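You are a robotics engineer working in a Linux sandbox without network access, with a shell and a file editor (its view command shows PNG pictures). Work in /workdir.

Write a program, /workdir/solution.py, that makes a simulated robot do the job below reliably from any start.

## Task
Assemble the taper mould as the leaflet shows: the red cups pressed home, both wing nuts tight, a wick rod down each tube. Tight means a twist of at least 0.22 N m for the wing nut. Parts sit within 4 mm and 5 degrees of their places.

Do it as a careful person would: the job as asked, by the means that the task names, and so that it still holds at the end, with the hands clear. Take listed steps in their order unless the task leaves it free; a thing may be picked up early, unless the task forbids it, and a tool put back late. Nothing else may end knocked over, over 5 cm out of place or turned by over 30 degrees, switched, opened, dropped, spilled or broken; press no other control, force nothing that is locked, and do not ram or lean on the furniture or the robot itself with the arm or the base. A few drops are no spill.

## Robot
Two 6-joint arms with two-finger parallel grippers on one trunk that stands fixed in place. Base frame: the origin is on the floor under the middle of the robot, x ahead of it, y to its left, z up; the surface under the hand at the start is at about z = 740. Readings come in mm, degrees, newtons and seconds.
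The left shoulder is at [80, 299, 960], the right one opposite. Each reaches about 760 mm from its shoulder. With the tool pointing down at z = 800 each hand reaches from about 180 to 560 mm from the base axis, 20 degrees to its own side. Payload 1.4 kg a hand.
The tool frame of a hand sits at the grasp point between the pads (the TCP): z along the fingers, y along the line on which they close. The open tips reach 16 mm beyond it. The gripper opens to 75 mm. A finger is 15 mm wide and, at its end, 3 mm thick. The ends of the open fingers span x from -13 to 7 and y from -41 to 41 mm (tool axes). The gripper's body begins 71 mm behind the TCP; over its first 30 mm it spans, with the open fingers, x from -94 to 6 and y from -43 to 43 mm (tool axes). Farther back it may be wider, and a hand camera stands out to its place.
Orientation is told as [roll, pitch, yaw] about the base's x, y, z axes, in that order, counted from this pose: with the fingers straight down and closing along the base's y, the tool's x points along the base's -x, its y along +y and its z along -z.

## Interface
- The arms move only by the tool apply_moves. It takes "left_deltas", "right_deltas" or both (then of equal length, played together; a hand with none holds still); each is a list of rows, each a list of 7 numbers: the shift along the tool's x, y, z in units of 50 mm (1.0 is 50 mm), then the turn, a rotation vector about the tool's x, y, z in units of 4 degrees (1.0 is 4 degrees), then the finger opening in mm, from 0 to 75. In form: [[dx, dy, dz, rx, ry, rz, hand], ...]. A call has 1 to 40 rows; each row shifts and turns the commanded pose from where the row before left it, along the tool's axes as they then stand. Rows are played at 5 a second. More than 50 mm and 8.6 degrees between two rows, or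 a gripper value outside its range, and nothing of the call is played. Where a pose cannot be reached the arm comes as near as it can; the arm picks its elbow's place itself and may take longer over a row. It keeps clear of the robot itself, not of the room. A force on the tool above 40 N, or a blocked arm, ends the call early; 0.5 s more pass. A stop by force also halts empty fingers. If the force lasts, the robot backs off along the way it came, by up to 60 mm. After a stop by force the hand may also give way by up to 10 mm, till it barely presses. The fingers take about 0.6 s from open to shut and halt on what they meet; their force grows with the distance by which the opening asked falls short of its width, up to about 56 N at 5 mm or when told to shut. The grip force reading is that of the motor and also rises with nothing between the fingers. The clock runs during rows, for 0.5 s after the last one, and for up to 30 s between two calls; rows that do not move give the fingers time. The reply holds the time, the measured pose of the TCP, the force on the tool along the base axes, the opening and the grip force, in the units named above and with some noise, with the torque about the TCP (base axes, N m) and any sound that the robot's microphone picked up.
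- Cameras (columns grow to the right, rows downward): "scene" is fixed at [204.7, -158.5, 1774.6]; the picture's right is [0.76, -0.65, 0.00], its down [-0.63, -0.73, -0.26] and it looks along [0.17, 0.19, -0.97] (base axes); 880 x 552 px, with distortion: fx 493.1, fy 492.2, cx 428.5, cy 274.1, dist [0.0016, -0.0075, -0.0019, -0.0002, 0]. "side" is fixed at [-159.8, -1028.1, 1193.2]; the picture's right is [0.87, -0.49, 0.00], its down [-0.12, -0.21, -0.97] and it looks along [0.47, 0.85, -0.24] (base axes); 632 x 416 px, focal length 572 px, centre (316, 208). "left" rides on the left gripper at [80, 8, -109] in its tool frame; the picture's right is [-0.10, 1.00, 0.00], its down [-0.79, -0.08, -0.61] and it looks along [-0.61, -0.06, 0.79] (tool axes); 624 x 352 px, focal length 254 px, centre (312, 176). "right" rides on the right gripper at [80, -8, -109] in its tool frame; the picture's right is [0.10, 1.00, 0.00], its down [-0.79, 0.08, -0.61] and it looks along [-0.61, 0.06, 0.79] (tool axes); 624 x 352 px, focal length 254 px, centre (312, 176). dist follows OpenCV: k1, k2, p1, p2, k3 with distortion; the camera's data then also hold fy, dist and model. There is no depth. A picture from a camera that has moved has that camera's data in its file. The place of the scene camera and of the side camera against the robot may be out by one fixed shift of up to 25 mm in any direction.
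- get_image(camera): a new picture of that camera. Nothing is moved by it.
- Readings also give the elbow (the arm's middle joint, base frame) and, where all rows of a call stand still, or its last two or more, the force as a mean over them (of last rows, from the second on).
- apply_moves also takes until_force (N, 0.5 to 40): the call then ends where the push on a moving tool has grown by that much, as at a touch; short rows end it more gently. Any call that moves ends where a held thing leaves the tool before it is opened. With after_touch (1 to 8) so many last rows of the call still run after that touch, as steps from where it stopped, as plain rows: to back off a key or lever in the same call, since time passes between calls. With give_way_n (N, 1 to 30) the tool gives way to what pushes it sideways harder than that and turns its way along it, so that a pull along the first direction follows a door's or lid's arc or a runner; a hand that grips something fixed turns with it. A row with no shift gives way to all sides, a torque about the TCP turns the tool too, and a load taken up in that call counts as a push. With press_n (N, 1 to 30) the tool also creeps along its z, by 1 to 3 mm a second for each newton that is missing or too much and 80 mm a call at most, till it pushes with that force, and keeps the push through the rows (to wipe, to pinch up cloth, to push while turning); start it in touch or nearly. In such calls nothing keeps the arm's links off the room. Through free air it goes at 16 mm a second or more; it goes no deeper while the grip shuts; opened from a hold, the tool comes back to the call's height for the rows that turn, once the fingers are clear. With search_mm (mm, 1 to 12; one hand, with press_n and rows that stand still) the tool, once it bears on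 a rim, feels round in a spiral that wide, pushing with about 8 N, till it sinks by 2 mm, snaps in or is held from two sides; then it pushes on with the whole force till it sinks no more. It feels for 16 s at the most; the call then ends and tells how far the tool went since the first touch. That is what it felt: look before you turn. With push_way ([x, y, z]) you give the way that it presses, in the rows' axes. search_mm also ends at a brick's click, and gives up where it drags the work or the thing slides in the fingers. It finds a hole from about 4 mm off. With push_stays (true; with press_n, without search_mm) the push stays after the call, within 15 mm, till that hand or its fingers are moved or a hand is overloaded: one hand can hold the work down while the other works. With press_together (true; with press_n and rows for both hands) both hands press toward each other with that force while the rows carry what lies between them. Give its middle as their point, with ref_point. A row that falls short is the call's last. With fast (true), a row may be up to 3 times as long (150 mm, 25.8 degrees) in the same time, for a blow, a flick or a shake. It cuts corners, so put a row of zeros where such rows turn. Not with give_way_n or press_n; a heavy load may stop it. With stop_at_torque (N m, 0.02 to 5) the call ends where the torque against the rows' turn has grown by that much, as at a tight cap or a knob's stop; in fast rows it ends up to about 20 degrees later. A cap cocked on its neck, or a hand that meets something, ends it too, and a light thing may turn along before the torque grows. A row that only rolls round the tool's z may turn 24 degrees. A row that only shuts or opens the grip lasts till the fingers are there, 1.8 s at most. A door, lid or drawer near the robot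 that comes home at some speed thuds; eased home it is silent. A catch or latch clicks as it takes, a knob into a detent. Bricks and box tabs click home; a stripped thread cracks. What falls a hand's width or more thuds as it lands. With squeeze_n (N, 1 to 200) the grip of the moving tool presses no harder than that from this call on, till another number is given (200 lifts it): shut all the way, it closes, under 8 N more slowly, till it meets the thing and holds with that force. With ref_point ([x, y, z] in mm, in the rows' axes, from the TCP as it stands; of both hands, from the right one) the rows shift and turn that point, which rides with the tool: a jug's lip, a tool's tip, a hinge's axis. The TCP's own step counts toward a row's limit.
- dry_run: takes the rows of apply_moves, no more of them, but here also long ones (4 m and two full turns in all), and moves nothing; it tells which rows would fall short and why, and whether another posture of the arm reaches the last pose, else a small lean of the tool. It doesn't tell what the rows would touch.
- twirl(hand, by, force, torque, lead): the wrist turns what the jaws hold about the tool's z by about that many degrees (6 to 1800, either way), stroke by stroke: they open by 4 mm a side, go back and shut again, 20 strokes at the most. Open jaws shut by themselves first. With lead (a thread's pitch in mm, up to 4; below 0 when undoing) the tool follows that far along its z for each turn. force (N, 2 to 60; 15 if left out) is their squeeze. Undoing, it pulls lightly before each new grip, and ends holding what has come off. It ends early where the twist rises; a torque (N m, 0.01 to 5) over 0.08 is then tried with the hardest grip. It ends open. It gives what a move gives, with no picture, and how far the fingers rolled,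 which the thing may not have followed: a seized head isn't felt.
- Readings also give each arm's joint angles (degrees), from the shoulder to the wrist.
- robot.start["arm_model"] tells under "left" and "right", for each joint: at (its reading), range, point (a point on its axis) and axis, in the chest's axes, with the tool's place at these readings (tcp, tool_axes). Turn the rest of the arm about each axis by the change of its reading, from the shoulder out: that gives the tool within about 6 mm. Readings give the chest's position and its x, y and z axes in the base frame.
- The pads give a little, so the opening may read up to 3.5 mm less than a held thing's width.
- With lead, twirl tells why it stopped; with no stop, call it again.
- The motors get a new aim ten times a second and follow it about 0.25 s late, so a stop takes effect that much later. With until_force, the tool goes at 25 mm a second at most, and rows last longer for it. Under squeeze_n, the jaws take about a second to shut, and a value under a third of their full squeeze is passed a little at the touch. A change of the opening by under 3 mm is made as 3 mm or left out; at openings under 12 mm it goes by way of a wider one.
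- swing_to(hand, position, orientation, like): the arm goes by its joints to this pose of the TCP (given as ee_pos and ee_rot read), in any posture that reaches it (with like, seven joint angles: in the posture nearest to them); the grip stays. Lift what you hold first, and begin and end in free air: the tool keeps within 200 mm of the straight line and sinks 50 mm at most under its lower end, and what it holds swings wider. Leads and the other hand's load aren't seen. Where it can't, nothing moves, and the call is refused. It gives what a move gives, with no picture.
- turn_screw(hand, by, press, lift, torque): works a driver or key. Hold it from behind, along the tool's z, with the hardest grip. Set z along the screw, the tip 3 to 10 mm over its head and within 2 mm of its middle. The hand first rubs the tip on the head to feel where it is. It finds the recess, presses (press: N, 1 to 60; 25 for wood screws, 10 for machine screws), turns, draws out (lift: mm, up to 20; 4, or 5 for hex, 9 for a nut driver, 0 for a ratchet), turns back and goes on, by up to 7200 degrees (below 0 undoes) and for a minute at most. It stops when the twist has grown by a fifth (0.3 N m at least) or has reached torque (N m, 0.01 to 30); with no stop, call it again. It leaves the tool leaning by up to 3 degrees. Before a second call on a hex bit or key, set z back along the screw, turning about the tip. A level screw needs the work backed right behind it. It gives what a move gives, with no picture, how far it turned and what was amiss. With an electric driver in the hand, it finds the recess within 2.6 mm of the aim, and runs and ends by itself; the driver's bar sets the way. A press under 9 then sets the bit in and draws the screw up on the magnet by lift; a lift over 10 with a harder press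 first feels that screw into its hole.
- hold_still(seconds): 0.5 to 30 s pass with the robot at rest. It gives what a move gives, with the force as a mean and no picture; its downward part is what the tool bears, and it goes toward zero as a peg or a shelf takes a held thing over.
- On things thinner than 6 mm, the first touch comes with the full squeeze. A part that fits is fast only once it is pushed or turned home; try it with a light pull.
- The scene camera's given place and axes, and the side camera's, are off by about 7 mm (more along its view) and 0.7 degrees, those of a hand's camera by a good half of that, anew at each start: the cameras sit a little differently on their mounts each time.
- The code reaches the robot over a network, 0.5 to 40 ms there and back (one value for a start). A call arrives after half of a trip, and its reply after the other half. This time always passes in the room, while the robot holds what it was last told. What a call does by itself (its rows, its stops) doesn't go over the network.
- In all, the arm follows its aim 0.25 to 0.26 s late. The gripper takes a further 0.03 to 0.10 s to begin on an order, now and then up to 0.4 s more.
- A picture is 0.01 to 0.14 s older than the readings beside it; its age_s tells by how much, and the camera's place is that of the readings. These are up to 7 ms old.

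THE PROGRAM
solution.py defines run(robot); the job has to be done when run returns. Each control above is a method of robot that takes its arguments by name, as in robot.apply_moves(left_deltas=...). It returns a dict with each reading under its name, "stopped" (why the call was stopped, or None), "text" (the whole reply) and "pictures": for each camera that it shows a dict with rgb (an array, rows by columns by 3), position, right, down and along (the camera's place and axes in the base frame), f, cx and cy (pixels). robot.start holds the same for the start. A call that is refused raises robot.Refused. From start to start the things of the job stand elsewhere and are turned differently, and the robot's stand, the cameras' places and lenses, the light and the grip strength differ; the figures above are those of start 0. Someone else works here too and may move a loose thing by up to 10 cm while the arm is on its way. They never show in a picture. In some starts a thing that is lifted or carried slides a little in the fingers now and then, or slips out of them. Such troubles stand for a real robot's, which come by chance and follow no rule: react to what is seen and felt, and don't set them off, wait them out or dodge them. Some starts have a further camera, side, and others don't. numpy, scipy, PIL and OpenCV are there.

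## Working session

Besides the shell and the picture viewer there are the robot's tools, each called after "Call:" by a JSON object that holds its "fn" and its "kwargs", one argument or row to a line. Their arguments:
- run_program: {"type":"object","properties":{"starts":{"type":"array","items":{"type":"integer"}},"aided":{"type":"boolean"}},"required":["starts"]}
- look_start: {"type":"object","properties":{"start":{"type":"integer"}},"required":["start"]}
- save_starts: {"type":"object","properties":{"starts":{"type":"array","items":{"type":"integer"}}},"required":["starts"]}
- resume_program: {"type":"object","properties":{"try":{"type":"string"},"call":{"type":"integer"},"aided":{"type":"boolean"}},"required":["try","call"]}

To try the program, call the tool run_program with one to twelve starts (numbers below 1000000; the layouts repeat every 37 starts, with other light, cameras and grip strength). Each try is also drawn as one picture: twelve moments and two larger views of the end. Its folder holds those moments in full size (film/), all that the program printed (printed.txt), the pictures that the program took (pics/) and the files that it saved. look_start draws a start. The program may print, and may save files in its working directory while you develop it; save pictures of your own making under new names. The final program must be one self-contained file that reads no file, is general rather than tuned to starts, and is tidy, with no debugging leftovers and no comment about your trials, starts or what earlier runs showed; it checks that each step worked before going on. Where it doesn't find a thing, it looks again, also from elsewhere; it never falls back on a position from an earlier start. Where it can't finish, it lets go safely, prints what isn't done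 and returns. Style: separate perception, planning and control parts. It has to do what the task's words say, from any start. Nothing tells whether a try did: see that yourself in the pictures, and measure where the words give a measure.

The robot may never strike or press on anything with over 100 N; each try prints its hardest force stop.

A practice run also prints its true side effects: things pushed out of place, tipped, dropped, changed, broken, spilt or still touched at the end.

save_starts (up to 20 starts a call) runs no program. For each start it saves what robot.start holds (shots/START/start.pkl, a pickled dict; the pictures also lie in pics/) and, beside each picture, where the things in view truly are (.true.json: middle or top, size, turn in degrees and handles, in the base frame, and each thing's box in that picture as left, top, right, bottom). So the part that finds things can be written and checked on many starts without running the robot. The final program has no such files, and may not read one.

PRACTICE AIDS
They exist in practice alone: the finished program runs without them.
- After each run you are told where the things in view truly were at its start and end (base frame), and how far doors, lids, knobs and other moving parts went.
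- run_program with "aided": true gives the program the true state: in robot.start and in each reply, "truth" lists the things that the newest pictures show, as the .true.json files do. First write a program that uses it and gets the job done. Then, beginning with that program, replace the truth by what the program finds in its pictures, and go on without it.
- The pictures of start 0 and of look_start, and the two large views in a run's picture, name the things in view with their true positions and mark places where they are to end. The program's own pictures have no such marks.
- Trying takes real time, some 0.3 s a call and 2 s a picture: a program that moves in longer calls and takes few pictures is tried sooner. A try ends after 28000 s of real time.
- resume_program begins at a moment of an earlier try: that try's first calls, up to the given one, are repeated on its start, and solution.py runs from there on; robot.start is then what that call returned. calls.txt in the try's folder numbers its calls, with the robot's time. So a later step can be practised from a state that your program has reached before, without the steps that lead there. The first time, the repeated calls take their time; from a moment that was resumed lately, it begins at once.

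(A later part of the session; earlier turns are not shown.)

```bash
cd /workdir; cat runs/020_start10/log.txt | grep -v -E "checkp|look"| sed -E 's/ +/ /g; s/\[ /[/g; s/tcp \[[^]]*\] sl [0-9]+ //' | cut -c1-190; cat runs/020_start10/printed.txt | tail -3
```

```text
 440 946 [[26.2 40.7 -30.8 -1.2 -1.7 -176.3]
 [26.7 44.7 -37.8 -14.4 -0.1 3.1]]
 444 956 settled [0.3 -0.4 0.4] F [-1. -0.8 -1. ] M [0 -1 -1] w 51.7 g 0
 447 958 shut NUT [0. -132. 864.] yaw -148 F [-0.4 0.2 -0.3] M [-3 -2 -1] w 14.7 g 56
 449 960 turn 24 NUT [0. -132. 864.] yaw -155 F [0.4 1. 0.3] M [4 0 6] w 14.8 g 56 -4 lag [-0.1 -0.1 0.1 -0.1 0.1 -0.8] [([460.0, 30.0, 812.0], -90.0)]
 452 963 turn 16 NUT [0. -132. 864.] yaw -163 F [-0.9 -0.6 0.9] M [2 0 5] w 14.8 g 56 -11 lag [-0.1 -0.2 0.2 -0.2 0.2 -0.8] [([460.0, 30.0, 812.0], -90.0)]
 454 965 turn 8 NUT [0. -132. 864.] yaw -170 F [1. 0.4 1.2] M [1 4 3] w 14.8 g 56 -19 lag [-0.1 -0. -0. 0.1 0.3 -1. ] [([460.0, 30.0, 812.0], -90.0)]
 456 967 turn 0 NUT [0. -132. 864.] yaw -178 F [0.9 0.8 1.5] M [-1 -2 6] w 14.7 g 56 -26 lag [-0.1 -0.2 0.2 -0.1 0.2 -1.1] [([460.0, 30.0, 812.0], -90.0)]
 458 970 turn -8 NUT [0. -132. 864.] yaw 174 F [0.1 0.3 1. ] M [-3 -2 4] w 14.7 g 56 -34 lag [-0. -0.2 0.2 -0. 0.2 -1.3] [([460.0, 30.0, 812.0], -90.0)]
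 461 972 turn -16 NUT [0. -132. 864.] yaw 165 F [1.3 0.7 1.3] M [0 -1 4] w 14.7 g 56 -42 lag [0. -0.1 0.1 0. 0.2 -0.9] []
 463 974 turn -24 NUT [0. -132. 864.] yaw 158 F [1.7 1.2 0.9] M [4 -2 4] w 14.7 g 56 -50 lag [-0.1 -0.2 0.2 -0.1 0.3 -0.9] []
 465 977 turn -32 NUT [0. -132. 864.] yaw 150 F [0.5 0. 0.2] M [1 -3 3] w 14.7 g 56 -57 lag [-0.1 -0.3 0.3 -0.2 0.3 -1. ] []
 467 979 turn -40 NUT [0. -132. 864.] yaw 141 F [0.4 0.5 1.7] M [1 -3 7] w 14.7 g 56 -66 lag [-0.1 -0.5 0.7 -0.6 0.4 -0.7] []
 470 982 turn -48 NUT [0. -132. 864.] yaw 134 F [1.4 -0.4 0.9] M [1 -6 6] w 14.7 g 56 -73 lag [-0. -0.6 0.9 -0.7 0.4 -0.9] []
 472 984 turn -56 NUT [0. -132. 864.] yaw 126 F [1.3 0.8 1. ] M [0 1 8] w 14.7 g 56 -81 lag [-0.1 -0.4 0.5 -0.4 0.4 -0.8] []
 474 986 turn -64 NUT [0. -132. 864.] yaw 118 F [0.2 1. 0.8] M [-3 -7 8] w 14.7 g 56 -89 lag [-0. -0.4 0.6 -0.5 0.4 -0.8] []
 476 989 turn -72 NUT [0. -132. 864.] yaw 110 F [0.8 -0.3 0.7] M [0 -4 3] w 14.7 g 56 -97 lag [-0.1 -0.5 0.8 -0.6 0.4 -1.1] []
 479 991 turn -80 NUT [0. -132. 864.] yaw 102 F [1.3 0.6 -0.7] M [-2 2 3] w 14.7 g 56 -106 lag [-0. -0.4 0.5 -0.4 0.3 -0.8] [([460.0, 30.0, 812.0], -90.0)]
 484 1004 turn 94 NUT [0. -132. 864.] yaw 107 F [-1. -0.9 -0.3] M [-3 -1 0] w 14.3 g 56 64 lag [0. -0. 0.1 -0.3 -0.2 -0.9] [([460.0, 30.0, 812.0], -90.0)]
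 487 1006 turn 86 NUT [0. -132. 864.] yaw 99 F [-0.5 0.1 -0.3] M [-3 6 5] w 14.3 g 56 56 lag [-0. 0.2 -0.3 0. -0.1 -0.9] [([460.0, 30.0, 812.0], -90.0)]
 489 1009 turn 78 NUT [0. -132. 864.] yaw 92 F [-2.6 -0.4 -1.7] M [-1 -1 3] w 14.2 g 56 48 lag [-0.1 0.3 -0.5 0.3 0.2 -0.8] [([460.0, 30.0, 812.0], -90.0)]
 491 1011 turn 70 NUT [0. -132. 864.] yaw 84 F [0.9 0.3 -1.5] M [-1 8 4] w 14.2 g 56 41 lag [-0.1 0.2 -0.4 0.2 0. -0.9] [([460.0, 30.0, 812.0], -90.0)]
 493 1013 turn 62 NUT [0. -132. 864.] yaw 78 F [-0.2 -1.2 -0.3] M [2 7 1] w 14.0 g 56 33 lag [-0.1 0.2 -0.3 0.2 0.1 -0.9] [([460.0, 30.0, 812.0], -90.0)]
 496 1016 turn 54 NUT [0. -132. 864.] yaw 75 F [-1.2 -1.5 -1.2] M [2 2 -4] w 13.9 g 57 25 lag [-0.1 0.2 -0.4 0.2 0.2 -0.7] [([460.0, 30.0, 812.0], -90.0)]
 498 1018 turn 46 NUT [0. -132. 864.] yaw 68 F [-1.8 -0.9 -1.1] M [-2 2 5] w 13.8 g 56 18 lag [-0.1 0.3 -0.5 0.3 0.2 -1.1] [([460.0, 30.0, 812.0], -90.0)]
 500 1020 turn 38 NUT [0. -132. 864.] yaw 60 F [-1. -0.2 -1.5] M [-3 5 4] w 13.8 g 56 10 lag [-0.2 0.2 -0.4 0.2 0.3 -0.9] [([460.0, 30.0, 812.0], -90.0)]
 502 1022 turn 30 NUT [0. -132. 864.] yaw 52 F [-1. -2.3 -1.7] M [1 0 3] w 13.8 g 56 2 lag [-0.2 0.2 -0.4 0.2 0.3 -0.9] [([460.0, 30.0, 812.0], -90.0)]
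 505 1025 turn 22 NUT [0. -132. 864.] yaw 44 F [-1.1 0.1 -0.9] M [0 6 6] w 13.8 g 56 -6 lag [-0.2 0.2 -0.3 0.2 0.5 -0.7] [([460.0, 30.0, 812.0], -90.0)]
 507 1027 turn 14 NUT [0. -132. 864.] yaw 36 F [0. 0.2 0.4] M [-7 -8 1] w 13.8 g 56 -13 lag [-0.2 0.2 -0.2 0.1 0.4 -1. ] [([460.0, 30.0, 812.0], -90.0)]
 509 1030 turn 6 NUT [0. -132. 863.] yaw 28 F [-0.7 -1. -1.1] M [-11 -8 2] w 13.8 g 56 -21 lag [-0.2 0. -0. -0. 0.5 -0.9] [([460.0, 30.0, 812.0], -90.0)]
 511 1032 turn -2 NUT [0. -132. 863.] yaw 21 F [0.3 0.5 0.7] M [-20 -1 11] w 13.8 g 56 -28 lag [-0.2 -0. 0.1 -0. 0.5 -1.5] [([460.0, 30.0, 812.0], -90.0)]
 514 1034 turn -10 NUT [0. -132. 863.] yaw 14 F [0.7 0.2 1.5] M [-25 0 23] w 13.8 g 56 -35 lag [-0.2 -0.2 0.4 -0.2 0.5 -2. ] []
 516 1037 turn -18 NUT [0. -132. 863.] yaw 7 F [0.2 1. 1.5] M [-25 -17 34] w 13.8 g 56 -42 lag [-0.3 -0.3 0.6 -0.3 0.6 -2.9] []
 518 1039 turn -26 NUT [0. -132. 863.] yaw 0 F [0.3 -0.1 0.8] M [-28 -9 51] w 13.8 g 56 -49 lag [-0.4 -0.1 0.4 0. 0.9 -3.4] []
 520 1041 turn -34 NUT [0. -132. 863.] yaw -7 F [1.8 1. 2.2] M [-48 -8 64] w 13.8 g 56 -56 lag [-0.6 -0.3 0.6 0. 1.1 -4.7] []
 523 1044 turn -42 NUT [0. -132. 863.] yaw -13 F [2. 1.5 2.2] M [-61 19 75] w 13.9 g 56 -63 lag [-0.6 -0.3 0.7 0.1 1.2 -5.5] []
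 525 1046 turn -50 NUT [0. -132. 863.] yaw -20 F [2.7 1.5 0.8] M [-64 33 93] w 14.0 g 56 -70 lag [-0.7 -0.6 1.2 -0.2 1.6 -6.1] []
 527 1048 turn -58 NUT [0. -132. 863.] yaw -27 F [2.3 1.8 1.8] M [-48 32 80] w 14.0 g 57 -79 lag [-0.7 -0.3 0.8 -0. 1.6 -5.3] []
 529 1051 turn -66 NUT [0. -132. 863.] yaw -31 F [2.3 1.7 1.2] M [-66 12 118] w 14.2 g 56 -85 lag [-0.7 -0.3 0.8 0.3 1.6 -7.5] []
 532 1053 turn -74 NUT [0. -132. 863.] yaw -37 F [1.9 0.9 1.5] M [-45 25 117] w 14.6 g 56 -93 lag [-0.7 -0.5 1.3 -0.1 1.8 -7.7] []
 538 1068 turn 135 NUT [0. -132. 863.] yaw -37 F [-1.9 -0.8 -0.4] M [-3 -1 1] w 0.0 g 40 105 lag [0.1 0.7 -1. -1.4 0.5 -0.5] []
 541 1070 turn 127 NUT [0. -132. 863.] yaw -37 F [-1.2 -1.8 -0.4] M [0 3 3] w 0.0 g 40 97 lag [0.2 0.6 -0.8 -1.6 0.3 -0.4] [([460.0, 30.0, 812.0], -90.0)]
 543 1072 turn 119 NUT [0. -132. 863.] yaw -37 F [-1.5 -2.1 -0.1] M [2 0 6] w 0.0 g 40 89 lag [0.2 0.6 -0.7 -1.8 0.3 -0.4] [([460.0, 30.0, 812.0], -90.0)]
 545 1075 turn 111 NUT [0. -132. 863.] yaw -37 F [-2.8 -2.3 -0.2] M [4 -3 6] w 0.0 g 40 80 lag [0.1 0.7 -0.6 -2.2 0.3 -0.2] [([460.0, 30.0, 812.0], -90.0)]
 547 1077 turn 103 NUT [0. -132. 863.] yaw -37 F [-2.2 -2.7 0.4] M [1 1 2] w 0.0 g 40 72 lag [0.1 0.8 -0.9 -2.3 0.2 -0.3] [([460.0, 30.0, 812.0], -90.0)]
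 550 1080 turn 95 NUT [0. -132. 863.] yaw -37 F [-1.9 -2.2 0.9] M [-1 0 4] w 0.0 g 40 65 lag [0.1 0.8 -0.8 -2.2 0.2 -0.5] [([460.0, 30.0, 812.0], -90.0)]
 552 1082 turn 87 NUT [0. -132. 863.] yaw -37 F [-1.9 -1.2 1.1] M [2 1 8] w 0.0 g 40 56 lag [0. 0.9 -0.8 -2.4 0.5 -0.1] [([460.0, 30.0, 812.0], -90.0)]
 554 1084 turn 79 NUT [0. -132. 863.] yaw -37 F [-3.5 -1.9 0.4] M [-1 -3 6] w 0.0 g 40 49 lag [-0. 0.7 -0.5 -3. 0.5 -0.3] [([460.0, 30.0, 812.0], -90.0)]
 556 1086 turn 71 NUT [0. -132. 863.] yaw -37 F [-3. -1.1 1.6] M [-4 -3 4] w 0.0 g 40 41 lag [-0.1 0.9 -0.9 -2.9 0.5 -0.3] [([460.0, 30.0, 812.0], -90.0)]
 559 1089 turn 63 NUT [0. -132. 863.] yaw -37 F [-4. -1.3 1.1] M [-1 -3 5] w 0.0 g 40 33 lag [-0.1 0.8 -0.6 -3.4 0. -0.6] [([460.0, 30.0, 812.0], -90.0)]
 561 1091 turn 55 NUT [0. -132. 863.] yaw -37 F [-3. -2.6 2.2] M [-1 -1 6] w 0.0 g 41 25 lag [-0.2 0.7 -0.5 -3.7 -0. -0.3] [([460.0, 30.0, 812.0], -90.0)]
 563 1094 turn 47 NUT [0. -132. 863.] yaw -37 F [-3.2 -0.7 1.3] M [-2 -3 3] w 0.0 g 40 18 lag [-0.2 0.9 -0.7 -3.7 -0.4 -0.5] [([460.0, 30.0, 812.0], -90.0)]
 565 1096 turn 39 NUT [0. -132. 863.] yaw -37 F [-2.2 -0.2 1.8] M [1 1 4] w 0.0 g 40 10 lag [-0.3 0.9 -0.7 -3.8 -0.3 -0.3] [([460.0, 30.0, 812.0], -90.0)]
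 568 1098 turn 31 NUT [0. -132. 863.] yaw -37 F [-3.6 -0.8 1.8] M [1 -5 6] w 0.0 g 40 3 lag [-0.3 0.8 -0.7 -3.8 -0.6 -0.5] [([460.0, 30.0, 812.0], -90.0)]
 570 1101 turn 23 NUT [0. -132. 863.] yaw -37 F [-4.7 -2. 1.1] M [3 1 1] w 0.0 g 41 -5 lag [-0.4 0.7 -0.5 -4. -0.7 -0.6] [([460.0, 30.0, 812.0], -90.0)]
 572 1103 turn 15 NUT [0. -132. 863.] yaw -37 F [-3.4 0. 2.4] M [3 6 2] w 0.0 g 40 -12 lag [-0.5 0.8 -0.5 -4. -0.9 -0.7] [([460.0, 30.0, 812.0], -90.0)]
 574 1106 turn 7 NUT [0. -132. 863.] yaw -37 F [-2.3 0.2 1.3] M [3 5 -1] w 0.0 g 40 -20 lag [-0.4 0.7 -0.3 -2.8 -0.7 -0.5] [([460.0, 30.0, 812.0], -90.0)]
 577 1108 turn -1 NUT [0. -132. 863.] yaw -37 F [-3.7 -1.2 1.3] M [0 -5 -3] w 0.0 g 40 -27 lag [-0.4 0.4 -0.1 -2.9 -0.8 -0.8] []
 579 1110 turn -9 NUT [0. -132. 863.] yaw -37 F [-3.9 -1.3 0.2] M [0 0 0] w 0.0 g 40 -35 lag [-0.4 0.2 0.2 -3. -1. -0.5] []
 581 1113 turn -17 NUT [0. -132. 863.] yaw -37 F [-2.6 1.1 2.1] M [1 0 1] w 0.0 g 40 -43 lag [-0.5 0.1 0.5 -3.2 -0.9 -0.9] []
 583 1115 turn -25 NUT [0. -132. 863.] yaw -37 F [-1.7 -0.1 1.6] M [0 2 1] w 0.0 g 41 -51 lag [-0.5 0.1 0.5 -3.1 -1.1 -0.9] []
 586 1118 turn -33 NUT [0. -132. 863.] yaw -37 F [-1.3 0.2 1.4] M [-2 0 0] w 0.0 g 40 -58 lag [-0.5 -0.1 0.7 -3.2 -1. -0.9] []
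 588 1120 turn -41 NUT [0. -132. 863.] yaw -37 F [-1.8 -0.5 0.2] M [3 3 -1] w 0.0 g 40 -66 lag [-0.4 0.1 0.2 -2.8 -0.9 -1.1] []
 590 1122 turn -49 NUT [0. -132. 863.] yaw -37 F [0. 0.2 2.1] M [-3 7 2] w 0.0 g 40 -74 lag [-0.3 0. 0.1 -2.8 -1. -1.1] []
 592 1124 turn -57 NUT [0. -132. 863.] yaw -37 F [-1. 1. 2.] M [0 -1 3] w 0.0 g 40 -82 lag [-0.4 -0.2 0.5 -3.3 -0.9 -1.4] []
 595 1127 turn -65 NUT [0. -132. 863.] yaw -37 F [-1. 0.2 1.9] M [-3 2 7] w 0.0 g 40 -90 lag [-0.4 -0.2 0.4 -3.5 -1. -1.2] []
 597 1130 turn -73 NUT [0. -132. 863.] yaw -37 F [-0.9 0.9 2.3] M [0 0 -1] w 0.0 g 40 -98 lag [-0.3 -0. 0.1 -3.3 -1.2 -1.6] []
 599 1132 turn -81 NUT [0. -132. 863.] yaw -37 F [-0.6 0.7 2.3] M [0 2 2] w 0.0 g 40 -106 lag [-0.4 -0.1 0.3 -3.7 -1.4 -1.6] []
 603 1144 cpu 7
right joints allow a turn about the tool's z of: [240.0, 0.0]
chest position: [-0.0, -0.1, 960.1]
chest axes: [[1.0, 0.0, 0.0], [0.0, 1.0, 0.0], [0.0, 0.0, 1.0]]
```

```bash
cd /workdir
cat dev/src/f_parts.py
```

```text
# ======================================================================================================
# Perception: the parts
# ======================================================================================================

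WORK_AREA = np.array([(-250, -480), (250, 480)])
LEAFLET = corners((-2, -210, 0), (4, 210, 297))
TUBE_RIM, CUP_BORE = 11.1, 13.3


def mat_colour(view):
    """The mat's log colour in this view; None if too little of it shows."""
    points, signs = colour_marks()
    points = points[(signs > 0) & view.shows(points)]
    return np.median(np.log(view.sample(view.rgb, view.project(points)) + 12.0), 0) if len(points) > 25 else None


def likeness(view, kind):
    """For each pixel, from -50 to 100, how well its colour, set against the mat's, suits a kind of part."""
    if not view.likenesses:
        tints = cv2.GaussianBlur(np.log(view.rgb + np.float32(12)), (0, 0), 0.7) - np.float32(view.mat_colour)
        red, yellow, light = tints[..., 0] - tints[..., 1], tints[..., 1] - tints[..., 2], tints[..., 2]
        metal = np.min([(light - 0.25) / 2, 0.34 - red, 0.05 - yellow, 0.3 + yellow], 0)
        brass = np.minimum(yellow - 0.33, 0.75 - red)
        margins = {CUP.name: red - 0.66, NUT.name: brass, ROD.name: -0.3 - yellow, TUBE.name: metal, PLATE.name: metal}
        view.likenesses = {name: np.clip(margin * 1500, -50, 100).astype(np.int8) for name, margin in margins.items()}
    return view.likenesses[kind.name]


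def find_leaflet(view):
    """The leaflet that leans behind the board, as a list of pieces."""
    x, y, yaw = grid(np.arange(175, 280, 5.0), np.arange(-200, 201, 8.0), np.arange(-16, 17, 4) * DEG)
    frames = pose(about(EZ, yaw) @ about(EY, 25 * DEG), np.c_[x, y, np.full(len(x), TABLE_TOP)])
    along, up = grid(np.r_[-230, -218, np.linspace(-202, 202, 13), 218, 230], [-20, -8, 8, 20, 50, 80])
    points = carry(frames, np.c_[np.minimum(up, 0), along, np.maximum(up, 0)])
    signs = np.where((abs(along) < 210) & (up > 0), 1, -1)
    scores = (view.sample(likeness(view, PLATE), view.project(points)) > 0) * view.shows(points) @ signs
    return [carry(frames[scores.argmax()], LEAFLET)] if scores.max() > 0.3 * (signs > 0).sum() else []


def ground(points):
    """The height of what a part would lie on at these points."""
    height = np.full(points.shape[:-1], TABLE_TOP, np.float32)
    x, y = points[..., 0], points[..., 1]
    for low, high in bounds([BOARD, BASE, BLOCK, RACK] + RESTS):
        if x.max() > low[0] and x.min() < high[0] and y.max() > low[1] and y.min() < high[1]:
            inset = np.minimum(np.minimum(x - low[0], high[0] - x), np.minimum(y - low[1], high[1] - y))
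            height = np.maximum(height, np.minimum(high[2], low[2] + 40 * (inset - 1.5)))
    return height


def lowered(kind, frames):
    """The poses, raised or lowered till the part touches the ground."""
    points = carry(frames, kind.wires)
    return shifted(frames, (ground(points) - points[..., 2]).max(-1)[..., None] * EZ)


def level_around(kind, middle):
    ring = middle + (kind.radius + 4) * heading(np.arange(12) * np.pi / 6)
    return np.ptp(ground(np.r_[ring, (ring + middle) / 2])) < 1


class Patch:
    """The part of a picture round a place, in coarse cells, for trying many poses of a part at once."""

    def __init__(self, view, kind, middle, screens):
        self.view, self.kind = view, kind
        self.side = 2 * int((1.2 * kind.radius + 10) / kind.grain)
        self.cell = kind.grain * view.scale(middle)
        self.origin = view.project(middle) - self.cell * self.side / 2
        pixels = self.origin + self.cell * (np.stack(grid(*[np.arange(self.side)] * 2), 1) + 0.5)
        points = pos(view.camera) + view.ray(pixels) * view.depth(middle)
        near = screens[(screens[:, 0] < points.max(0) + 250).all(1) & (screens[:, 1] > points.min(0) - 250).all(1)]
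        self.open = (view.shows_pixels(pixels) & ~view.behind(points, near)).astype(np.float32)
        self.values = view.sample(likeness(view, kind), pixels) * self.open / np.float32(100)
        if kind is ROD:
            self.values = np.maximum(self.values, view.sample(likeness(view, NUT), pixels) * self.open / 300)
        self.weight = np.clip(self.cell / 2, 0.2, 2)

    def covered(self, frames, points):
        to_camera = (invert(self.view.camera) @ frames).astype(np.float32)
        seen = carry(to_camera, points)
        shift = self.view.centre - self.origin + self.view.lens_shift_at(self.origin)
        cells = (seen[..., :2] / np.maximum(seen[..., 2:], 1) * np.float32(self.view.focal / self.cell)
                 + np.float32(shift / self.cell))
        cells = np.clip(cells, 0, self.side - 1).astype(np.int32)
        covered = np.zeros((len(frames), self.side ** 2), np.float32)
        covered[np.arange(len(frames))[:, None], cells[..., 0] * self.side + cells[..., 1]] = 1
        return covered

    def scores(self, frames):
        batches = np.array_split(frames, len(frames) // 100 + 1)
        return np.concatenate([self.covered(batch, self.kind.skin) @ self.values for batch in batches])

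    def evidence(self, frame):
        """The share of the part that is in sight, and the share of that which has the part's colour."""
        points = self.kind.skin
        covered = self.covered(frame[None], points[points[:, 2] > -15] if self.kind is ROD else points)[0]
        inner, outer = (cv2.dilate(covered.reshape(self.side, -1), np.ones((n, n))).ravel() for n in (5, 9))
        filled, spilt = (cells @ (self.values > 0.34) / max(cells @ self.open, 1) for cells in (covered, outer - inner))
        return covered @ self.open / covered.sum(), filled - spilt * (2 if self.kind is TUBE else 0.5)


def rim_evidence(view, centres, screens=None, axes=np.eye(3)):
    """For tube rims at these centres: the share in sight, and how well a thin bright ring shows there."""
    spokes = heading(np.arange(16) * np.pi / 8) @ axes.T
    light = view.cue(BRIGHT)
    rings = [centres[:, None] + radius * spokes for radius in (TUBE_RIM, TUBE_RIM - 4, TUBE_RIM + 4)]
    rim, inner, outer = (cv2.remap(light, view.project(ring).astype(np.float32), None, cv2.INTER_LINEAR)
                         for ring in rings)
    seen = view.shows(rings[0]) & view.shows(rings[2]) & (unit(pos(view.camera) - rings[0]) @ axes[:, 2] > 0.5)
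    if screens is not None:
        seen &= ~view.behind(rings[0].reshape(-1, 3), screens).reshape(seen.shape)
    ridge = np.clip((rim - np.maximum(inner, outer)) / 0.2, -0.5, 1)
    ridge[view.sample(likeness(view, CUP), view.project(rings[0])) > 0] = 0
    return seen.mean(1), 1.2 * (ridge * seen).sum(1) / np.maximum(seen.sum(1), 1)


def standing_tubes(view):
    """Poses at which a view shows the rim of a tube that stands on the mat, the clearest first."""
    top = MAT_TOP + 82
    light = view.cue(BRIGHT)
    ridges = (cv2.morphologyEx(light, cv2.MORPH_TOPHAT, np.ones((3 + 2 * int(2 * view.scale(top * EZ)),) * 2)) > 0.15)
    x, y = grid(np.arange(-170, 190, 1.5), np.arange(-400, 400, 1.5))
    floor, shape = np.c_[x, y, np.full(len(x), top)], (len(np.unique(x)), -1)
    marked = (view.sample(ridges, view.project(floor)) & view.shows(floor)).reshape(shape).astype(np.float32)
    ring = (abs(norm(np.stack(np.mgrid[-9:10, -9:10], -1)) * 1.5 - TUBE_RIM) < 1.0).astype(np.float32)
    votes = cv2.filter2D(marked, -1, ring / ring.sum()).ravel()
    centres = floor[np.argsort(-votes)[:min(4000, (votes > 0.25).sum())]]
    frames = []
    if len(centres):
        share, quality = rim_evidence(view, centres)
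        quality = quality * (share > 0.75)
        while quality.max() > 0.5 and len(frames) < 8:
            best = centres[quality.argmax()]
            frames.append(pose(position=best - 41 * EZ))
            quality[norm(centres - best) < 20] = 0
    return frames


def racked_rod(x, yaw=np.pi / 2):
    return pose(about(EZ, yaw), (x, RACK[:, 1].mean(), MAT_TOP - ROD.vertices[:, 2].min()))


def resting_plate():
    return pose(about(EZ, np.pi / 2), np.concatenate(RESTS).mean(0) * (1, 0, 0) + (RESTS[0][:, 2].max() + 4) * EZ)


def standing_rods(view):
    """The poses that suit a view best for rods in the holes of the rack."""
    frames = []
    for x in RACK_HOLES:
        turned = racked_rod(x, np.arange(0, 180, 10) * DEG)
        if view.shows(pos(turned[0])):
            frames.append(turned[Patch(view, ROD, pos(turned[0]), FIXED_SCREENS).scores(turned).argmax()])
    return frames


def stands(part, kind):
    return part.kind is kind and part.tilt < 25 * DEG


def evidence(view, part, screens):
    """How much of a part a view should show, and how well it does show it there (both from 0 to 1)."""
    if view.depth(part.middle) < 50 or norm(view.project(part.middle) - view.centre) > norm(view.size):
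        return 0.0, 0.0
    findings = [] if stands(part, TUBE) else [Patch(view, part.kind, part.middle, screens).evidence(part.frame)]
    if part.kind is TUBE:
        end = part.frame @ pose(about(EX, np.pi * (axis_of(part.frame) @ (pos(view.camera) - part.middle) < 0)))
        x, y = grid(*[np.arange(-2, 2.1, 1.0)] * 2)
        share, quality = rim_evidence(view, carry(end, np.c_[x, y, np.full(len(x), 41)]), screens, rot(end))
        findings.append((share.mean(), quality.max()))
    return max(findings, key=lambda finding: finding[1] * (finding[0] > 0.5))


def blobs(view, kind, known):
    """The middle pixels of the patches of a kind's colour that no known piece explains, the largest first."""
    mask = view.paint(((likeness(view, kind) > 0) & (view.free > 0)).astype(np.uint8), known, 0, 2)
    if view.scale(MAT_TOP * EZ + pos(view.camera) * (1, 1, 0)) > 0.8:
        mask = cv2.morphologyEx(mask, cv2.MORPH_OPEN, np.ones((3, 3)))
    _, _, stats, pixels = cv2.connectedComponentsWithStats(mask)
    places = view.at_height(pixels, MAT_TOP + 10)
    sizes = stats[:, cv2.CC_STAT_AREA] / view.scale(places) ** 2 / (len(kind.skin) * (0.7 * kind.grain) ** 2 / 4)
    inside = ((places[:, :2] > WORK_AREA[0]) & (places[:, :2] < WORK_AREA[1])).all(1)
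    order = [i for i in np.argsort(-np.minimum(sizes, 1)) if i and inside[i] and 0.12 < sizes[i] < 6]
    return pixels[order[:8]]


def attitudes(kind, any_way):
    """Orientations to try for a part: as it rests on level ground, or leaning in any way."""
    yaws = about(EZ, np.arange(0, 360, 15 if kind is not PLATE else 5) * DEG)
    resting = np.concatenate([yaws @ swing(up, EZ) for up in kind.rests[kind is TUBE:]])
    if not any_way:
        return resting
    yaw, tilt, spin = grid(np.arange(0, 360, 24) * DEG, np.arange(25, 160, 22) * DEG,
                           np.arange(0, 1 if kind.round else 180, 22.5) * DEG)
    return np.r_[resting, about(EZ, yaw) @ about(EX, tilt) @ about(EZ, spin)]


def nearest_rest(kind, frames):
    """For each pose, the direction that would point up if the part settled, in the board's frame."""
    ups = rot(frames)[..., 2, :]
    rests = np.r_[kind.rests, np.array(kind.rests) * (-1, -1, 1 if kind is NUT else -1)] + 0 * ups[..., None, :]
    if kind.round:
        rests[..., 1, :] = unit(ups * (1, 1, 0) + 1e-6 * EX)
    nearest = np.take_along_axis(rests, (rests * ups[..., None, :]).sum(-1).argmax(-1)[..., None, None], -2)
    return (rot(frames) @ np.swapaxes(nearest, -1, -2))[..., 0]


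def unrest(kind, frames):
    return angle_between(nearest_rest(kind, frames), EZ)


def levelled(kind, frame):
    middle, rotation = carry(frame, kind.middle), swing(nearest_rest(kind, frame), EZ) @ rot(frame)
    return pose(rotation, middle - rotation @ kind.middle)


def hollowness(view, frames):
    """For the end of a cup that faces the camera: how much darker it is inside its rim, and how well it shows.

    The latter is negative where that end is the one that should be closed.
    """
    facing = (unit(pos(view.camera) - pos(frames)) * axis_of(frames)).sum(-1)
    end = 15 * np.sign(facing)[:, None, None] * axis_of(frames)[:, None]
    spokes = heading(np.arange(16) * np.pi / 8)
    rim, bore = (carry(frames, ring) + end for ring in (14.3 * spokes, np.r_[10.5 * spokes, 6 * spokes[::2]]))
    seen = (view.shows(rim) & (view.sample(likeness(view, CUP), view.project(rim)) > 0)).mean(1)
    rim, bore = (np.log(view.sample(view.rgb, view.project(ring))[..., 0] + 12.0) for ring in (rim, bore))
    step = np.percentile(rim, 30, axis=1) - np.percentile(bore, 15, axis=1)
    return np.clip(step / 0.5, 0, 1), np.sign(facing) * np.clip((abs(facing) - 0.25) / 0.3, 0, 1) * seen ** 2


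def search_pose(kind, views, ray_origin, ray, screens, random):
    """The pose, on the ground and near a ray, at which a part suits the colours in the views best."""
    def onto_ray(frames):
        for _ in range(2):
            middles = carry(frames, kind.middle)
            on_ray = ray_origin + ray * ((middles[:, 2] - ray_origin[2]) / ray[2])[:, None]
            frames = lowered(kind, shifted(frames, on_ray - middles))
        return frames

    def rate(frames):
        scores = sum(patch.weight * patch.scores(frames) for patch in patches)
        for patch in patches * (kind is CUP):
            step, shown = hollowness(patch.view, frames)
            scores += 20 * patch.weight * step * np.maximum(shown, 0) * (axis_of(frames)[:, 2] > 0.5)
        middles = carry(frames, kind.middle)
        unlikely = 0.08 * np.minimum(unrest(kind, frames) / (12 * DEG), 1) + 0.01 * (middles[:, 2] - ground(middles))
        return scores - abs(scores) * unlikely

    rough = ray_origin + ray * (MAT_TOP + 5 - ray_origin[2]) / ray[2]
    any_way = kind is NUT or (kind is CUP and not level_around(kind, rough))
    frames = onto_ray(lowered(kind, pose(attitudes(kind, any_way), rough)))
    middle = np.median(carry(frames, kind.middle), 0)
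    patches = [Patch(view, kind, middle, screens) for view in views]
    scores = rate(frames)
    for size in (1.0, 0.8, 0.6, 0.4, 0.25):
        kept = np.argsort(-scores)[:int(4 + 20 * size ** 2)]
        parents = frames[np.resize(kept, 120)]
        steps = random.normal(size=(120, 6)) * size * np.r_[4, 4, 0, np.full(3, min(10, 220 / kind.radius) * DEG)]
        steps[:, 3:5] *= any_way * (random.random((120, 1)) < 0.6)
        children = nudged(parents, steps)
        children = shifted(children, steps[:, :3] + carry(parents, kind.middle) - carry(children, kind.middle))
        children = lowered(kind, children)
        frames, scores = np.r_[frames[kept], children], np.r_[scores[kept], rate(children)]
    return frames[scores.argmax()]


def turn_top_up(part):
    """Makes the open end of a cup, or the upper end of a tube, its top."""
    votes = axis_of(part.frame)[2] + 0.1
    if part.kind is CUP:
        findings = [(*hollowness(view, part.frame[None]), view.scale(part.middle)) for view in part.views]
        seen = sum((2 * step[0] - 1) * shown[0] * scale ** 2 for step, shown, scale in findings)
        votes = 1e-3 * votes + (seen if abs(seen) > part.assurance else part.assurance)
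        part.assurance = min(abs(votes), 1.0)
    part.frame = part.frame @ pose(about(EX, np.pi * (part.kind.round and votes < 0)))


def part_edges(view, kind, frame):
    """The edges that a part with this pose shows in a view."""
    pieces = [carry(frame, piece) for piece in kind.pieces]
    end = np.sign(axis_of(frame) @ (pos(view.camera) - pos(frame)))
    upper = frame if end > 0 else frame @ pose(about(EX, np.pi))
    facing = abs(unit(pos(view.camera) - carry(upper, kind.vertices[:, 2].max() * EZ)) @ axis_of(frame)) > 0.3
    edges = [silhouette_edges(view, pieces[:2] if kind is ROD else pieces, kind.colour)]
    if kind is CUP and end > 0 and facing:
        edges.append(moved_edges(frame, circle_edges(15 * EZ, CUP_BORE, HOLE_IN_WOOD)))
    if kind is TUBE and facing:
        rims = np.r_[circle_edges(41 * EZ, 12, BRIGHT, 32), circle_edges(41 * EZ, 10.2, -np.array(BRIGHT), 32)]
        edges = edges * int(abs(axis_of(frame)[2]) < 0.5) + [moved_edges(upper, rims)]
    if kind is PLATE:
        holes = [circle_edges((x, 0, 4), 13.3, DARK) for x in SOCKETS]
        edges.append(moved_edges(upper, np.concatenate(holes)))
    return np.concatenate(edges)


def fit_part(part, doubt, screens, reaches=(5, 3, 2)):
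    """Refines a part's pose on the edges in its views."""
    def outline(view, frame):
        edges = part_edges(view, part.kind, frame)
        return edges[~view.behind(edges[:, 0], screens)]

    return fit_pose(part.views, outline, part.frame, doubt, reaches)


def aligned(kind, frame, like):
    """Of the poses that look the same for a kind of part, the nearest to another."""
    if kind.round and axis_of(frame) @ axis_of(like) < 0:
        frame = frame @ pose(about(EX, np.pi))
    if kind.round:
        return pose(swing(axis_of(like), axis_of(frame)) @ rot(like), pos(frame))
    return frame @ pose(about(EZ, np.pi * (frame[:3, 0] @ like[:3, 0] < 0)))


def fit_held(view, seat, kind, frame, opening):
    """The pose of a held part in the tool's frame, which is thought to be the given one."""
    close = copy.copy(view)
    close.camera, close.free = seat, np.ones_like(view.free)
    part, screens = Part(kind, frame, [close]), bounds(finger_pieces(opening) + HAND_BODY)
    return fit_part(part, spread((1.2, 0.6, 1.2), (1.0, 2.0, 1.0)), screens, (6, 3, 2))
```

```bash
cd /workdir; cat dev/src/d_edges.py dev/src/e_board.py
```

```text
# ======================================================================================================
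# Perception: pictures and edges
# ======================================================================================================
# An edge list is an array (n, 3, 3): for each sample its point, its direction (the inside lies to the left
# as seen from the camera), and the weights of log R, G, B whose sum rises from the inside to the outside.


def screened(points, eyes, screens):
    """Whether boxes, given by their bounds, stand between the points and the eyes."""
    way = eyes - points
    way = np.where(abs(way) < 1e-9, 1e-9, way)
    shares = (screens - points[..., None, None, :]) / way[:, None, None]
    enter, leave = shares.min(2).max(2), shares.max(2).min(2)
    return ((leave > enter) & (enter * norm(way)[:, None] > 3) & (enter < 1)).any(1)


class View:
    """A picture with its camera, and a mask of the pixels that nothing of the robot hides."""

    def __init__(self, picture, frame=np.eye(4)):
        self.rgb = picture["rgb"]
        self.focal = np.array([picture["f"], picture.get("fy", picture["f"])])
        self.centre = np.array([picture["cx"], picture["cy"]]) - 0.5
        self.distortion = picture.get("dist")
        u, _, vt = np.linalg.svd(np.stack([picture["right"], picture["down"], picture["along"]], 1))
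        self.camera = frame @ pose(u @ vt, picture["position"])
        self.size = np.array(self.rgb.shape[1::-1])
        self.free = np.ones(self.rgb.shape[:2], np.uint8)
        self.mat_colour, self.likenesses = None, {}

    def depth(self, points):
        return (points - pos(self.camera)) @ axis_of(self.camera)

    def scale(self, points):
        """Pixels for each mm at these points."""
        return self.focal[0] / np.maximum(self.depth(points), 1)

    def _lens_shift(self, flat):
        if self.distortion is None:
            return 0
        k1, k2, p1, p2, k3 = self.distortion
        a, b = flat[..., 0], flat[..., 1]
        r2 = np.minimum(a * a + b * b, 2)
        slant = np.stack([2 * p1 * a * b + p2 * (r2 + 2 * a * a), p1 * (r2 + 2 * b * b) + 2 * p2 * a * b], -1)
        return flat * (r2 * (k1 + r2 * (k2 + r2 * k3)))[..., None] + slant

    def lens_shift_at(self, pixel):
        return self._lens_shift((pixel - self.centre) / self.focal) * self.focal

    def project(self, points):
        local = (points - pos(self.camera)) @ rot(self.camera)
        flat = local[..., :2] / np.maximum(local[..., 2:], 1)
        return (flat + self._lens_shift(flat)) * self.focal + self.centre

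    def ray(self, pixels):
        flat = (pixels - self.centre) / self.focal
        flat = flat - self._lens_shift(flat)
        return np.concatenate([flat, np.ones_like(flat[..., :1])], -1) @ rot(self.camera).T

    def at_height(self, pixels, height):
        ray = self.ray(pixels)
        return pos(self.camera) + ray * (height - pos(self.camera)[2]) / np.minimum(ray[..., 2:], -1e-3)

    def sample(self, image, pixels):
        column, row = np.moveaxis(np.clip(pixels + 0.5, 0, self.size - 1).astype(int), -1, 0)
        return image[row, column]

    def shows_pixels(self, pixels):
        return ((pixels > 2) & (pixels < self.size - 3)).all(-1) & (self.sample(self.free, pixels) > 0)

    def shows(self, points):
        return (self.depth(points) > 20) & self.shows_pixels(self.project(points))

    def behind(self, points, screens):
        return screened(points, pos(self.camera), screens)

    def paint(self, image, pieces, value, margin=0):
        """Fills the outlines of convex pieces into an image."""
        for piece in pieces:
            depths = self.depth(piece) - 8
            if depths.min() < 0 < depths.max():
                front, back = grid(np.flatnonzero(depths > 0), np.flatnonzero(depths <= 0))
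                share = depths[front] / (depths[front] - depths[back])
                piece = np.r_[piece[depths > 0], piece[front] + share[:, None] * (piece[back] - piece[front])]
            if depths.max() > 0:
                outline = cv2.convexHull((np.clip(self.project(piece), -3e4, 3e4) * 8).astype(np.int32))
                cv2.fillConvexPoly(image, outline, value, shift=3)
                if margin:
                    cv2.polylines(image, [outline], True, value, 2 * margin, shift=3)
        return image

    def hide(self, pieces, margin=3):
        self.paint(self.free, pieces, 0, margin)

    def cue(self, contrast, blur=0.0):
        """How much each pixel looks like the inside of an edge with this contrast."""
        image = np.log(self.rgb + np.float32(12)) @ -np.float32(contrast)
        return cv2.GaussianBlur(image, (0, 0), blur) if blur else image


def path_edges(points, contrast, spacing, trim=0.0):
    """Samples along a polyline, but for a stretch at each corner."""
    edges = [np.zeros((0, 3, 3))]
    for a, b in zip(points[:-1], points[1:]):
        length, way = norm(b - a) - 2 * trim, unit(b - a)
        count = max(1, int(length / spacing))
        places = a + (trim + (np.arange(count) + 0.5) / count * length)[:, None] * way
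        edges.append(np.stack(np.broadcast_arrays(places, way, contrast), 1))
    return np.concatenate(edges)


def circle_edges(centre, radius, contrast, count=24):
    angles = np.arange(count) * 2 * np.pi / count
    return np.stack(np.broadcast_arrays(centre + radius * heading(angles), heading(angles + np.pi / 2), contrast), 1)


def moved_edges(frame, edges):
    return np.stack([carry(frame, edges[:, 0]), edges[:, 1] @ rot(frame).T, edges[:, 2]], 1)


def silhouette_edges(view, pieces, contrast, spacing=2.5):
    """Samples along the outline that a set of convex pieces has in a view."""
    outlines, edges = [], []
    for piece in pieces:
        pixels = view.project(piece).astype(np.float32)
        order = cv2.convexHull(pixels, clockwise=True, returnPoints=False)[:, 0]
        ring, flat = piece[np.r_[order, order[0]]], pixels[np.r_[order, order[0]]]
        run = np.r_[0, np.cumsum(norm(np.diff(flat, axis=0)))]
        stations = np.linspace(0, run[-1], int(np.clip(run[-1] / spacing, 8, 120)), endpoint=False)
        side = np.minimum(np.searchsorted(run, stations, "right") - 1, len(order) - 1)
        share = ((stations - run[side]) / (run[side + 1] - run[side] + 1e-9))[:, None]
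        way = ring[side + 1] - ring[side]
        edges.append(np.stack(np.broadcast_arrays(ring[side] + share * way, unit(way), contrast), 1))
        outlines.append(flat)
    for i, own in enumerate(edges):
        pixels = view.project(own[:, 0])
        for flat in outlines[:i] + outlines[i + 1:]:
            way = unit(np.diff(flat, axis=0))
            offset = pixels[:, None] - flat[:-1]
            outside = (offset[..., 1] * way[:, 0] - offset[..., 0] * way[:, 1]).max(1) > 0.7
            own, pixels = own[outside], pixels[outside]
        edges[i] = own
    return np.concatenate(edges)


def search_edges(view, edges, reach):
    """Looks for each edge within some pixels; gives the pixels found, the normals, and the steps' heights."""
    pixels = view.project(edges[:, 0])
    along = unit(view.project(edges[:, 0] + 0.1 * edges[:, 1]) - pixels)
    normals = np.stack([-along[:, 1], along[:, 0]], 1)
    offsets = np.arange(-reach - 3, reach + 3.01, 0.5)
    lines = pixels[:, None] + offsets[:, None] * normals[:, None]
    strips = [cv2.remap(view.rgb, (lines + k * along[:, None]).astype(np.float32), None, cv2.INTER_LINEAR,
                        borderMode=cv2.BORDER_REPLICATE) for k in (-1, 0, 1)]
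    profile = np.mean(strips, 0, dtype=np.float32)
    cue = np.einsum("nsc,nc->ns", np.log(profile + 12), edges[:, 2])
    steps = cue[:, 9:-3] - cue[:, 3:-9]
    best = np.argmax(np.minimum(steps, 1.2) * (1 - 0.5 * (offsets[6:-6] / reach) ** 2), 1)
    rows, near = np.arange(len(edges)), np.arange(-4, 5)
    light = profile[rows[:, None], best[:, None] + 6 + near] ** 2.2
    inside, outside = light[:, 0], light[:, -1]
    own_share = (outside * inside).sum(1) / ((inside * inside).sum(1) + 1e-6)
    by_colour = abs(edges[:, 2].sum(1)) < 1e-6
    change = outside - inside * np.where(by_colour, own_share, 1)[:, None]
    slope = np.einsum("nkc,nc->nk", light[:, 2:] - light[:, :-2], change)
    slope = np.maximum(slope - 0.4 * slope.max(1, keepdims=True), 0) + 1e-9
    found = pixels + (offsets[best + 6] + 0.5 * (slope @ near[1:-1]) / slope.sum(1))[:, None] * normals
    return found, normals, steps[rows, best] * view.shows_pixels(found)


@dataclass
class Fit:
    """A pose found from edges: how well they fix it, and how many of those in sight were found there."""

    frame: np.ndarray
    information: np.ndarray
    found: int = 0
    sought: int = 0
    surprise: float = 0.0

    @property
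    def share(self):
        return self.found / max(self.sought, 1)


def fit_pose(views, outline, start, doubt, reaches, guess=None):
    """Moves a frame till the edges that outline(view, frame) gives lie on those in the pictures.

    The frame is believed to be near start, with the covariance doubt.
    """
    fit, prior = Fit(start if guess is None else guess, np.zeros((6, 6))), np.linalg.inv(doubt)
    for reach in reaches:
        matches, fit.sought = [], 0
        for view in views:
            edges = outline(view, fit.frame)
            edges = edges[view.shows(edges[:, 0])]
            fit.sought += len(edges)
            if len(edges):
                pixels, normals, steps = search_edges(view, edges, reach)
                seen = steps > 0.15
                matches.append((view, carry(invert(fit.frame), edges[seen, 0]), pixels[seen], normals[seen]))
        if not matches:
            fit.found = 0
            break
        tolerance = max(0.6, reach / 4)
        for _ in range(3):
            errors, slopes = map(np.concatenate, zip(*(edge_equations(fit.frame, *match) for match in matches)))
            weighted = slopes.T / (1 + (errors / tolerance) ** 2) ** 2 / tolerance ** 2
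            fit.information, fit.found = weighted @ slopes, int((abs(errors) < 1).sum())
            pull = weighted @ errors + prior @ difference(start, fit.frame)
            fit.frame = nudged(fit.frame, np.linalg.solve(fit.information + prior, pull))
    step = difference(fit.frame, start)
    fit.surprise = step @ prior @ step
    return fit


def edge_equations(frame, view, local_points, pixels, normals):
    points = carry(frame, local_points)
    seen = (points - pos(view.camera)) @ rot(view.camera)
    depth, across = np.maximum(seen[:, 2:], 1), normals * view.focal
    slopes = np.c_[across / depth, -(across * seen[:, :2]).sum(1, keepdims=True) / depth ** 2] @ rot(view.camera).T
    return ((pixels - view.project(points)) * normals).sum(1), np.c_[slopes, np.cross(points - pos(frame), slopes)]


def fit_camera(views, outline, start, doubt, reaches, guess=None):
    """Finds the camera's pose from the edges of fixed things, which outline(view) gives."""
    for view in views:
        view.camera = start
    guess = None if guess is None else start @ invert(guess) @ start
    edges = {view: outline(view) for view in views}
    fit = fit_pose(views, lambda view, frame: moved_edges(frame @ invert(start), edges[view]), start, doubt, reaches,
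                   guess)
    fit.frame = start @ invert(fit.frame) @ start
    return fit


def spread(shift, angle, frame=np.eye(4)):
    """A pose's covariance from its deviations in mm and degrees along a frame's axes."""
    axes = np.kron(np.eye(2), rot(frame))
    return axes @ np.diag(np.r_[np.ones(3) * shift, np.ones(3) * angle * DEG] ** 2) @ axes.T
# ======================================================================================================
# Perception: the board and the fingers
# ======================================================================================================

FIXED_SCREENS = bounds([BASE, BLOCK, RACK] + POSTS, -1)


def box_edges(view, box, contrast, spacing, near_level):
    """The four sides of a box: the top edges of the far ones, the near ones at a given level or not at all."""
    low, high = box.min(0), box.max(0)
    ring = np.array([(low[0], low[1]), (high[0], low[1]), high[:2], (low[0], high[1]), low[:2]])
    edges = []
    for a, b in zip(ring[:-1], ring[1:]):
        near = np.cross(np.r_[b - a, 0], EZ)[:2] @ (pos(view.camera)[:2] - a) > 0
        level = near_level if near else high[2]
        if level:
            edges.append(path_edges(np.array([(*a, level), (*b, level)]), contrast, spacing, trim=6))
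    return edges


def board_edges(view):
    edges = (box_edges(view, MAT, GREEN, 8, MAT[:, 2].max()) + box_edges(view, BASE, OFF_GREEN, 6, None)
             + box_edges(view, BLOCK, LIT_WOOD, 6, BLOCK_TOP) + box_edges(view, RACK, WOOD, 7, MAT_TOP)
             + [circle_edges((0, y, BLOCK_TOP - 2.2), 16.5, HOLE_IN_WOOD) for y in SOCKETS]
             + [circle_edges((x, y, top), radius, LIT_WOOD, int(radius) + 3) for x, y, radius, top in PEGS])
    edges = np.concatenate(edges)
    return edges[~view.behind(edges[:, 0], FIXED_SCREENS)]


def colour_marks():
    """Places on and round the board, each with 1 where it is green and -1 where it is wood."""
    x, y = grid(np.arange(-190, 200, 20.0), np.arange(-410, 420, 20.0))
    on_mat = (x > -145) & (x < 165) & (abs(y) < 375)
    bare = ~((abs(x) < 50) & (abs(y) < 160)) & ~((x > 90) & (abs(y) < 160) & on_mat) & ~(abs(y + 320) < 30)
    marks = [np.c_[x, y, np.where(on_mat, MAT_TOP, TABLE_TOP), np.where(on_mat, 1, -1)][bare]]
    for box in (BLOCK, RACK):
        low, high = box.min(0), box.max(0)
        x, y = grid(np.arange(low[0] + 6, high[0], 14), np.arange(low[1] + 6, high[1], 14))
        marks.append(np.stack(np.broadcast_arrays(x, y, high[2], -2), 1))
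    marks = np.concatenate(marks)
    return marks[:, :3], marks[:, 3]


def greenness(view, blur):
    return np.clip(3 * view.cue(GREEN, blur), -1, 1)


def likely_cameras(view, cameras, count):
    """Those of many camera poses from which the picture's colours suit the board best."""
    points, signs = colour_marks()
    green, scores = greenness(view, 2.0), []
    for batch in np.array_split(cameras, len(cameras) // 200 + 1):
        seen = carry(view.camera @ invert(batch), points)
        scores.append((view.sample(green, view.project(seen)) * view.shows(seen)) @ signs)
    return cameras[np.argsort(-np.concatenate(scores))[:count]]


def locate_camera(view, doubt, random):
    """Fits a view's camera to the board. Where it may be far off, several rough guesses are tried."""
    start = view.camera
    blur = view.focal[0] * np.sqrt(np.trace(doubt[:3, :3]) / 200 ** 2 + np.trace(doubt[3:, 3:]))
    if blur < 5:
        fits = [fit_camera([view], board_edges, start, doubt, (8, 4, 3) if blur > 1.5 else (4, 3))]
    else:
        samples = nudged(start, random.multivariate_normal(np.zeros(6), doubt, 2000))
        fits = [fit_camera([view], board_edges, start, doubt, (24, 16, 10, 6, 3, 3), guess)
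                for guess in [start, *likely_cameras(view, samples, 4)]]
    view.camera = start
    return max(fits, key=lambda fit: fit.found - fit.surprise)


def find_board(picture, random):
    """The board's frame in the robot's, from a picture of the scene camera; None if it doesn't show."""
    view, step = View(picture), 6.0
    xs, ys = np.arange(0, 1100, step), np.arange(-900, 900, step)
    floor = np.stack(np.broadcast_arrays(xs[:, None], ys, MAT_TOP), -1)
    green = (view.sample(greenness(view, 1.0), view.project(floor)) * view.shows(floor)).astype(np.float32)
    points, signs = colour_marks()
    best = (-np.inf, None)
    for yaw in np.arange(-45, 45.1, 1.5) * DEG:
        cells = np.round(points @ about(EZ, yaw).T / step).astype(int)[:, :2] + 80
        pattern = np.zeros((161, 161), np.float32)
        np.add.at(pattern, tuple(cells.T), signs)
        scores = cv2.filter2D(green, -1, pattern, borderType=cv2.BORDER_CONSTANT)
        i, j = np.unravel_index(scores.argmax(), scores.shape)
        best = max(best, (scores[i, j], pose(about(EZ, yaw), (xs[i], ys[j], 0))), key=lambda entry: entry[0])
    view = View(picture, invert(best[1]))
    start = view.camera
    fit = fit_camera([view], board_edges, start, spread(20, 1.5), (10, 6, 3, 3))
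    if fit.found < 80:
        return None
    board = best[1] @ start @ invert(fit.frame)
    return pose(about(EZ, np.arctan2(board[1, 0], board[0, 0])), carry(board, MAT_TOP * EZ) * (1, 1, 0))


def finger_edges(view):
    outline = FINGER_OUTLINE + (0, WIDE_OPEN / 2, 0)
    return np.concatenate([path_edges(line, DARK, 2, trim=0.8) for line in (outline, outline[::-1] * (1, -1, 1))])


def locate_seat(picture, seat):
    """The camera's pose on the hand, from a picture of the open fingers."""
    view = View(picture)
    guesses = [shifted(seat, shift) for shift in np.r_[np.zeros((1, 3)), 7 * np.eye(3), -7 * np.eye(3)]]
    fits = [fit_camera([view], finger_edges, seat, spread(4, 0.45), (12, 6, 3, 2), guess) for guess in guesses]
    return max(fits, key=lambda fit: fit.found - fit.surprise)
```

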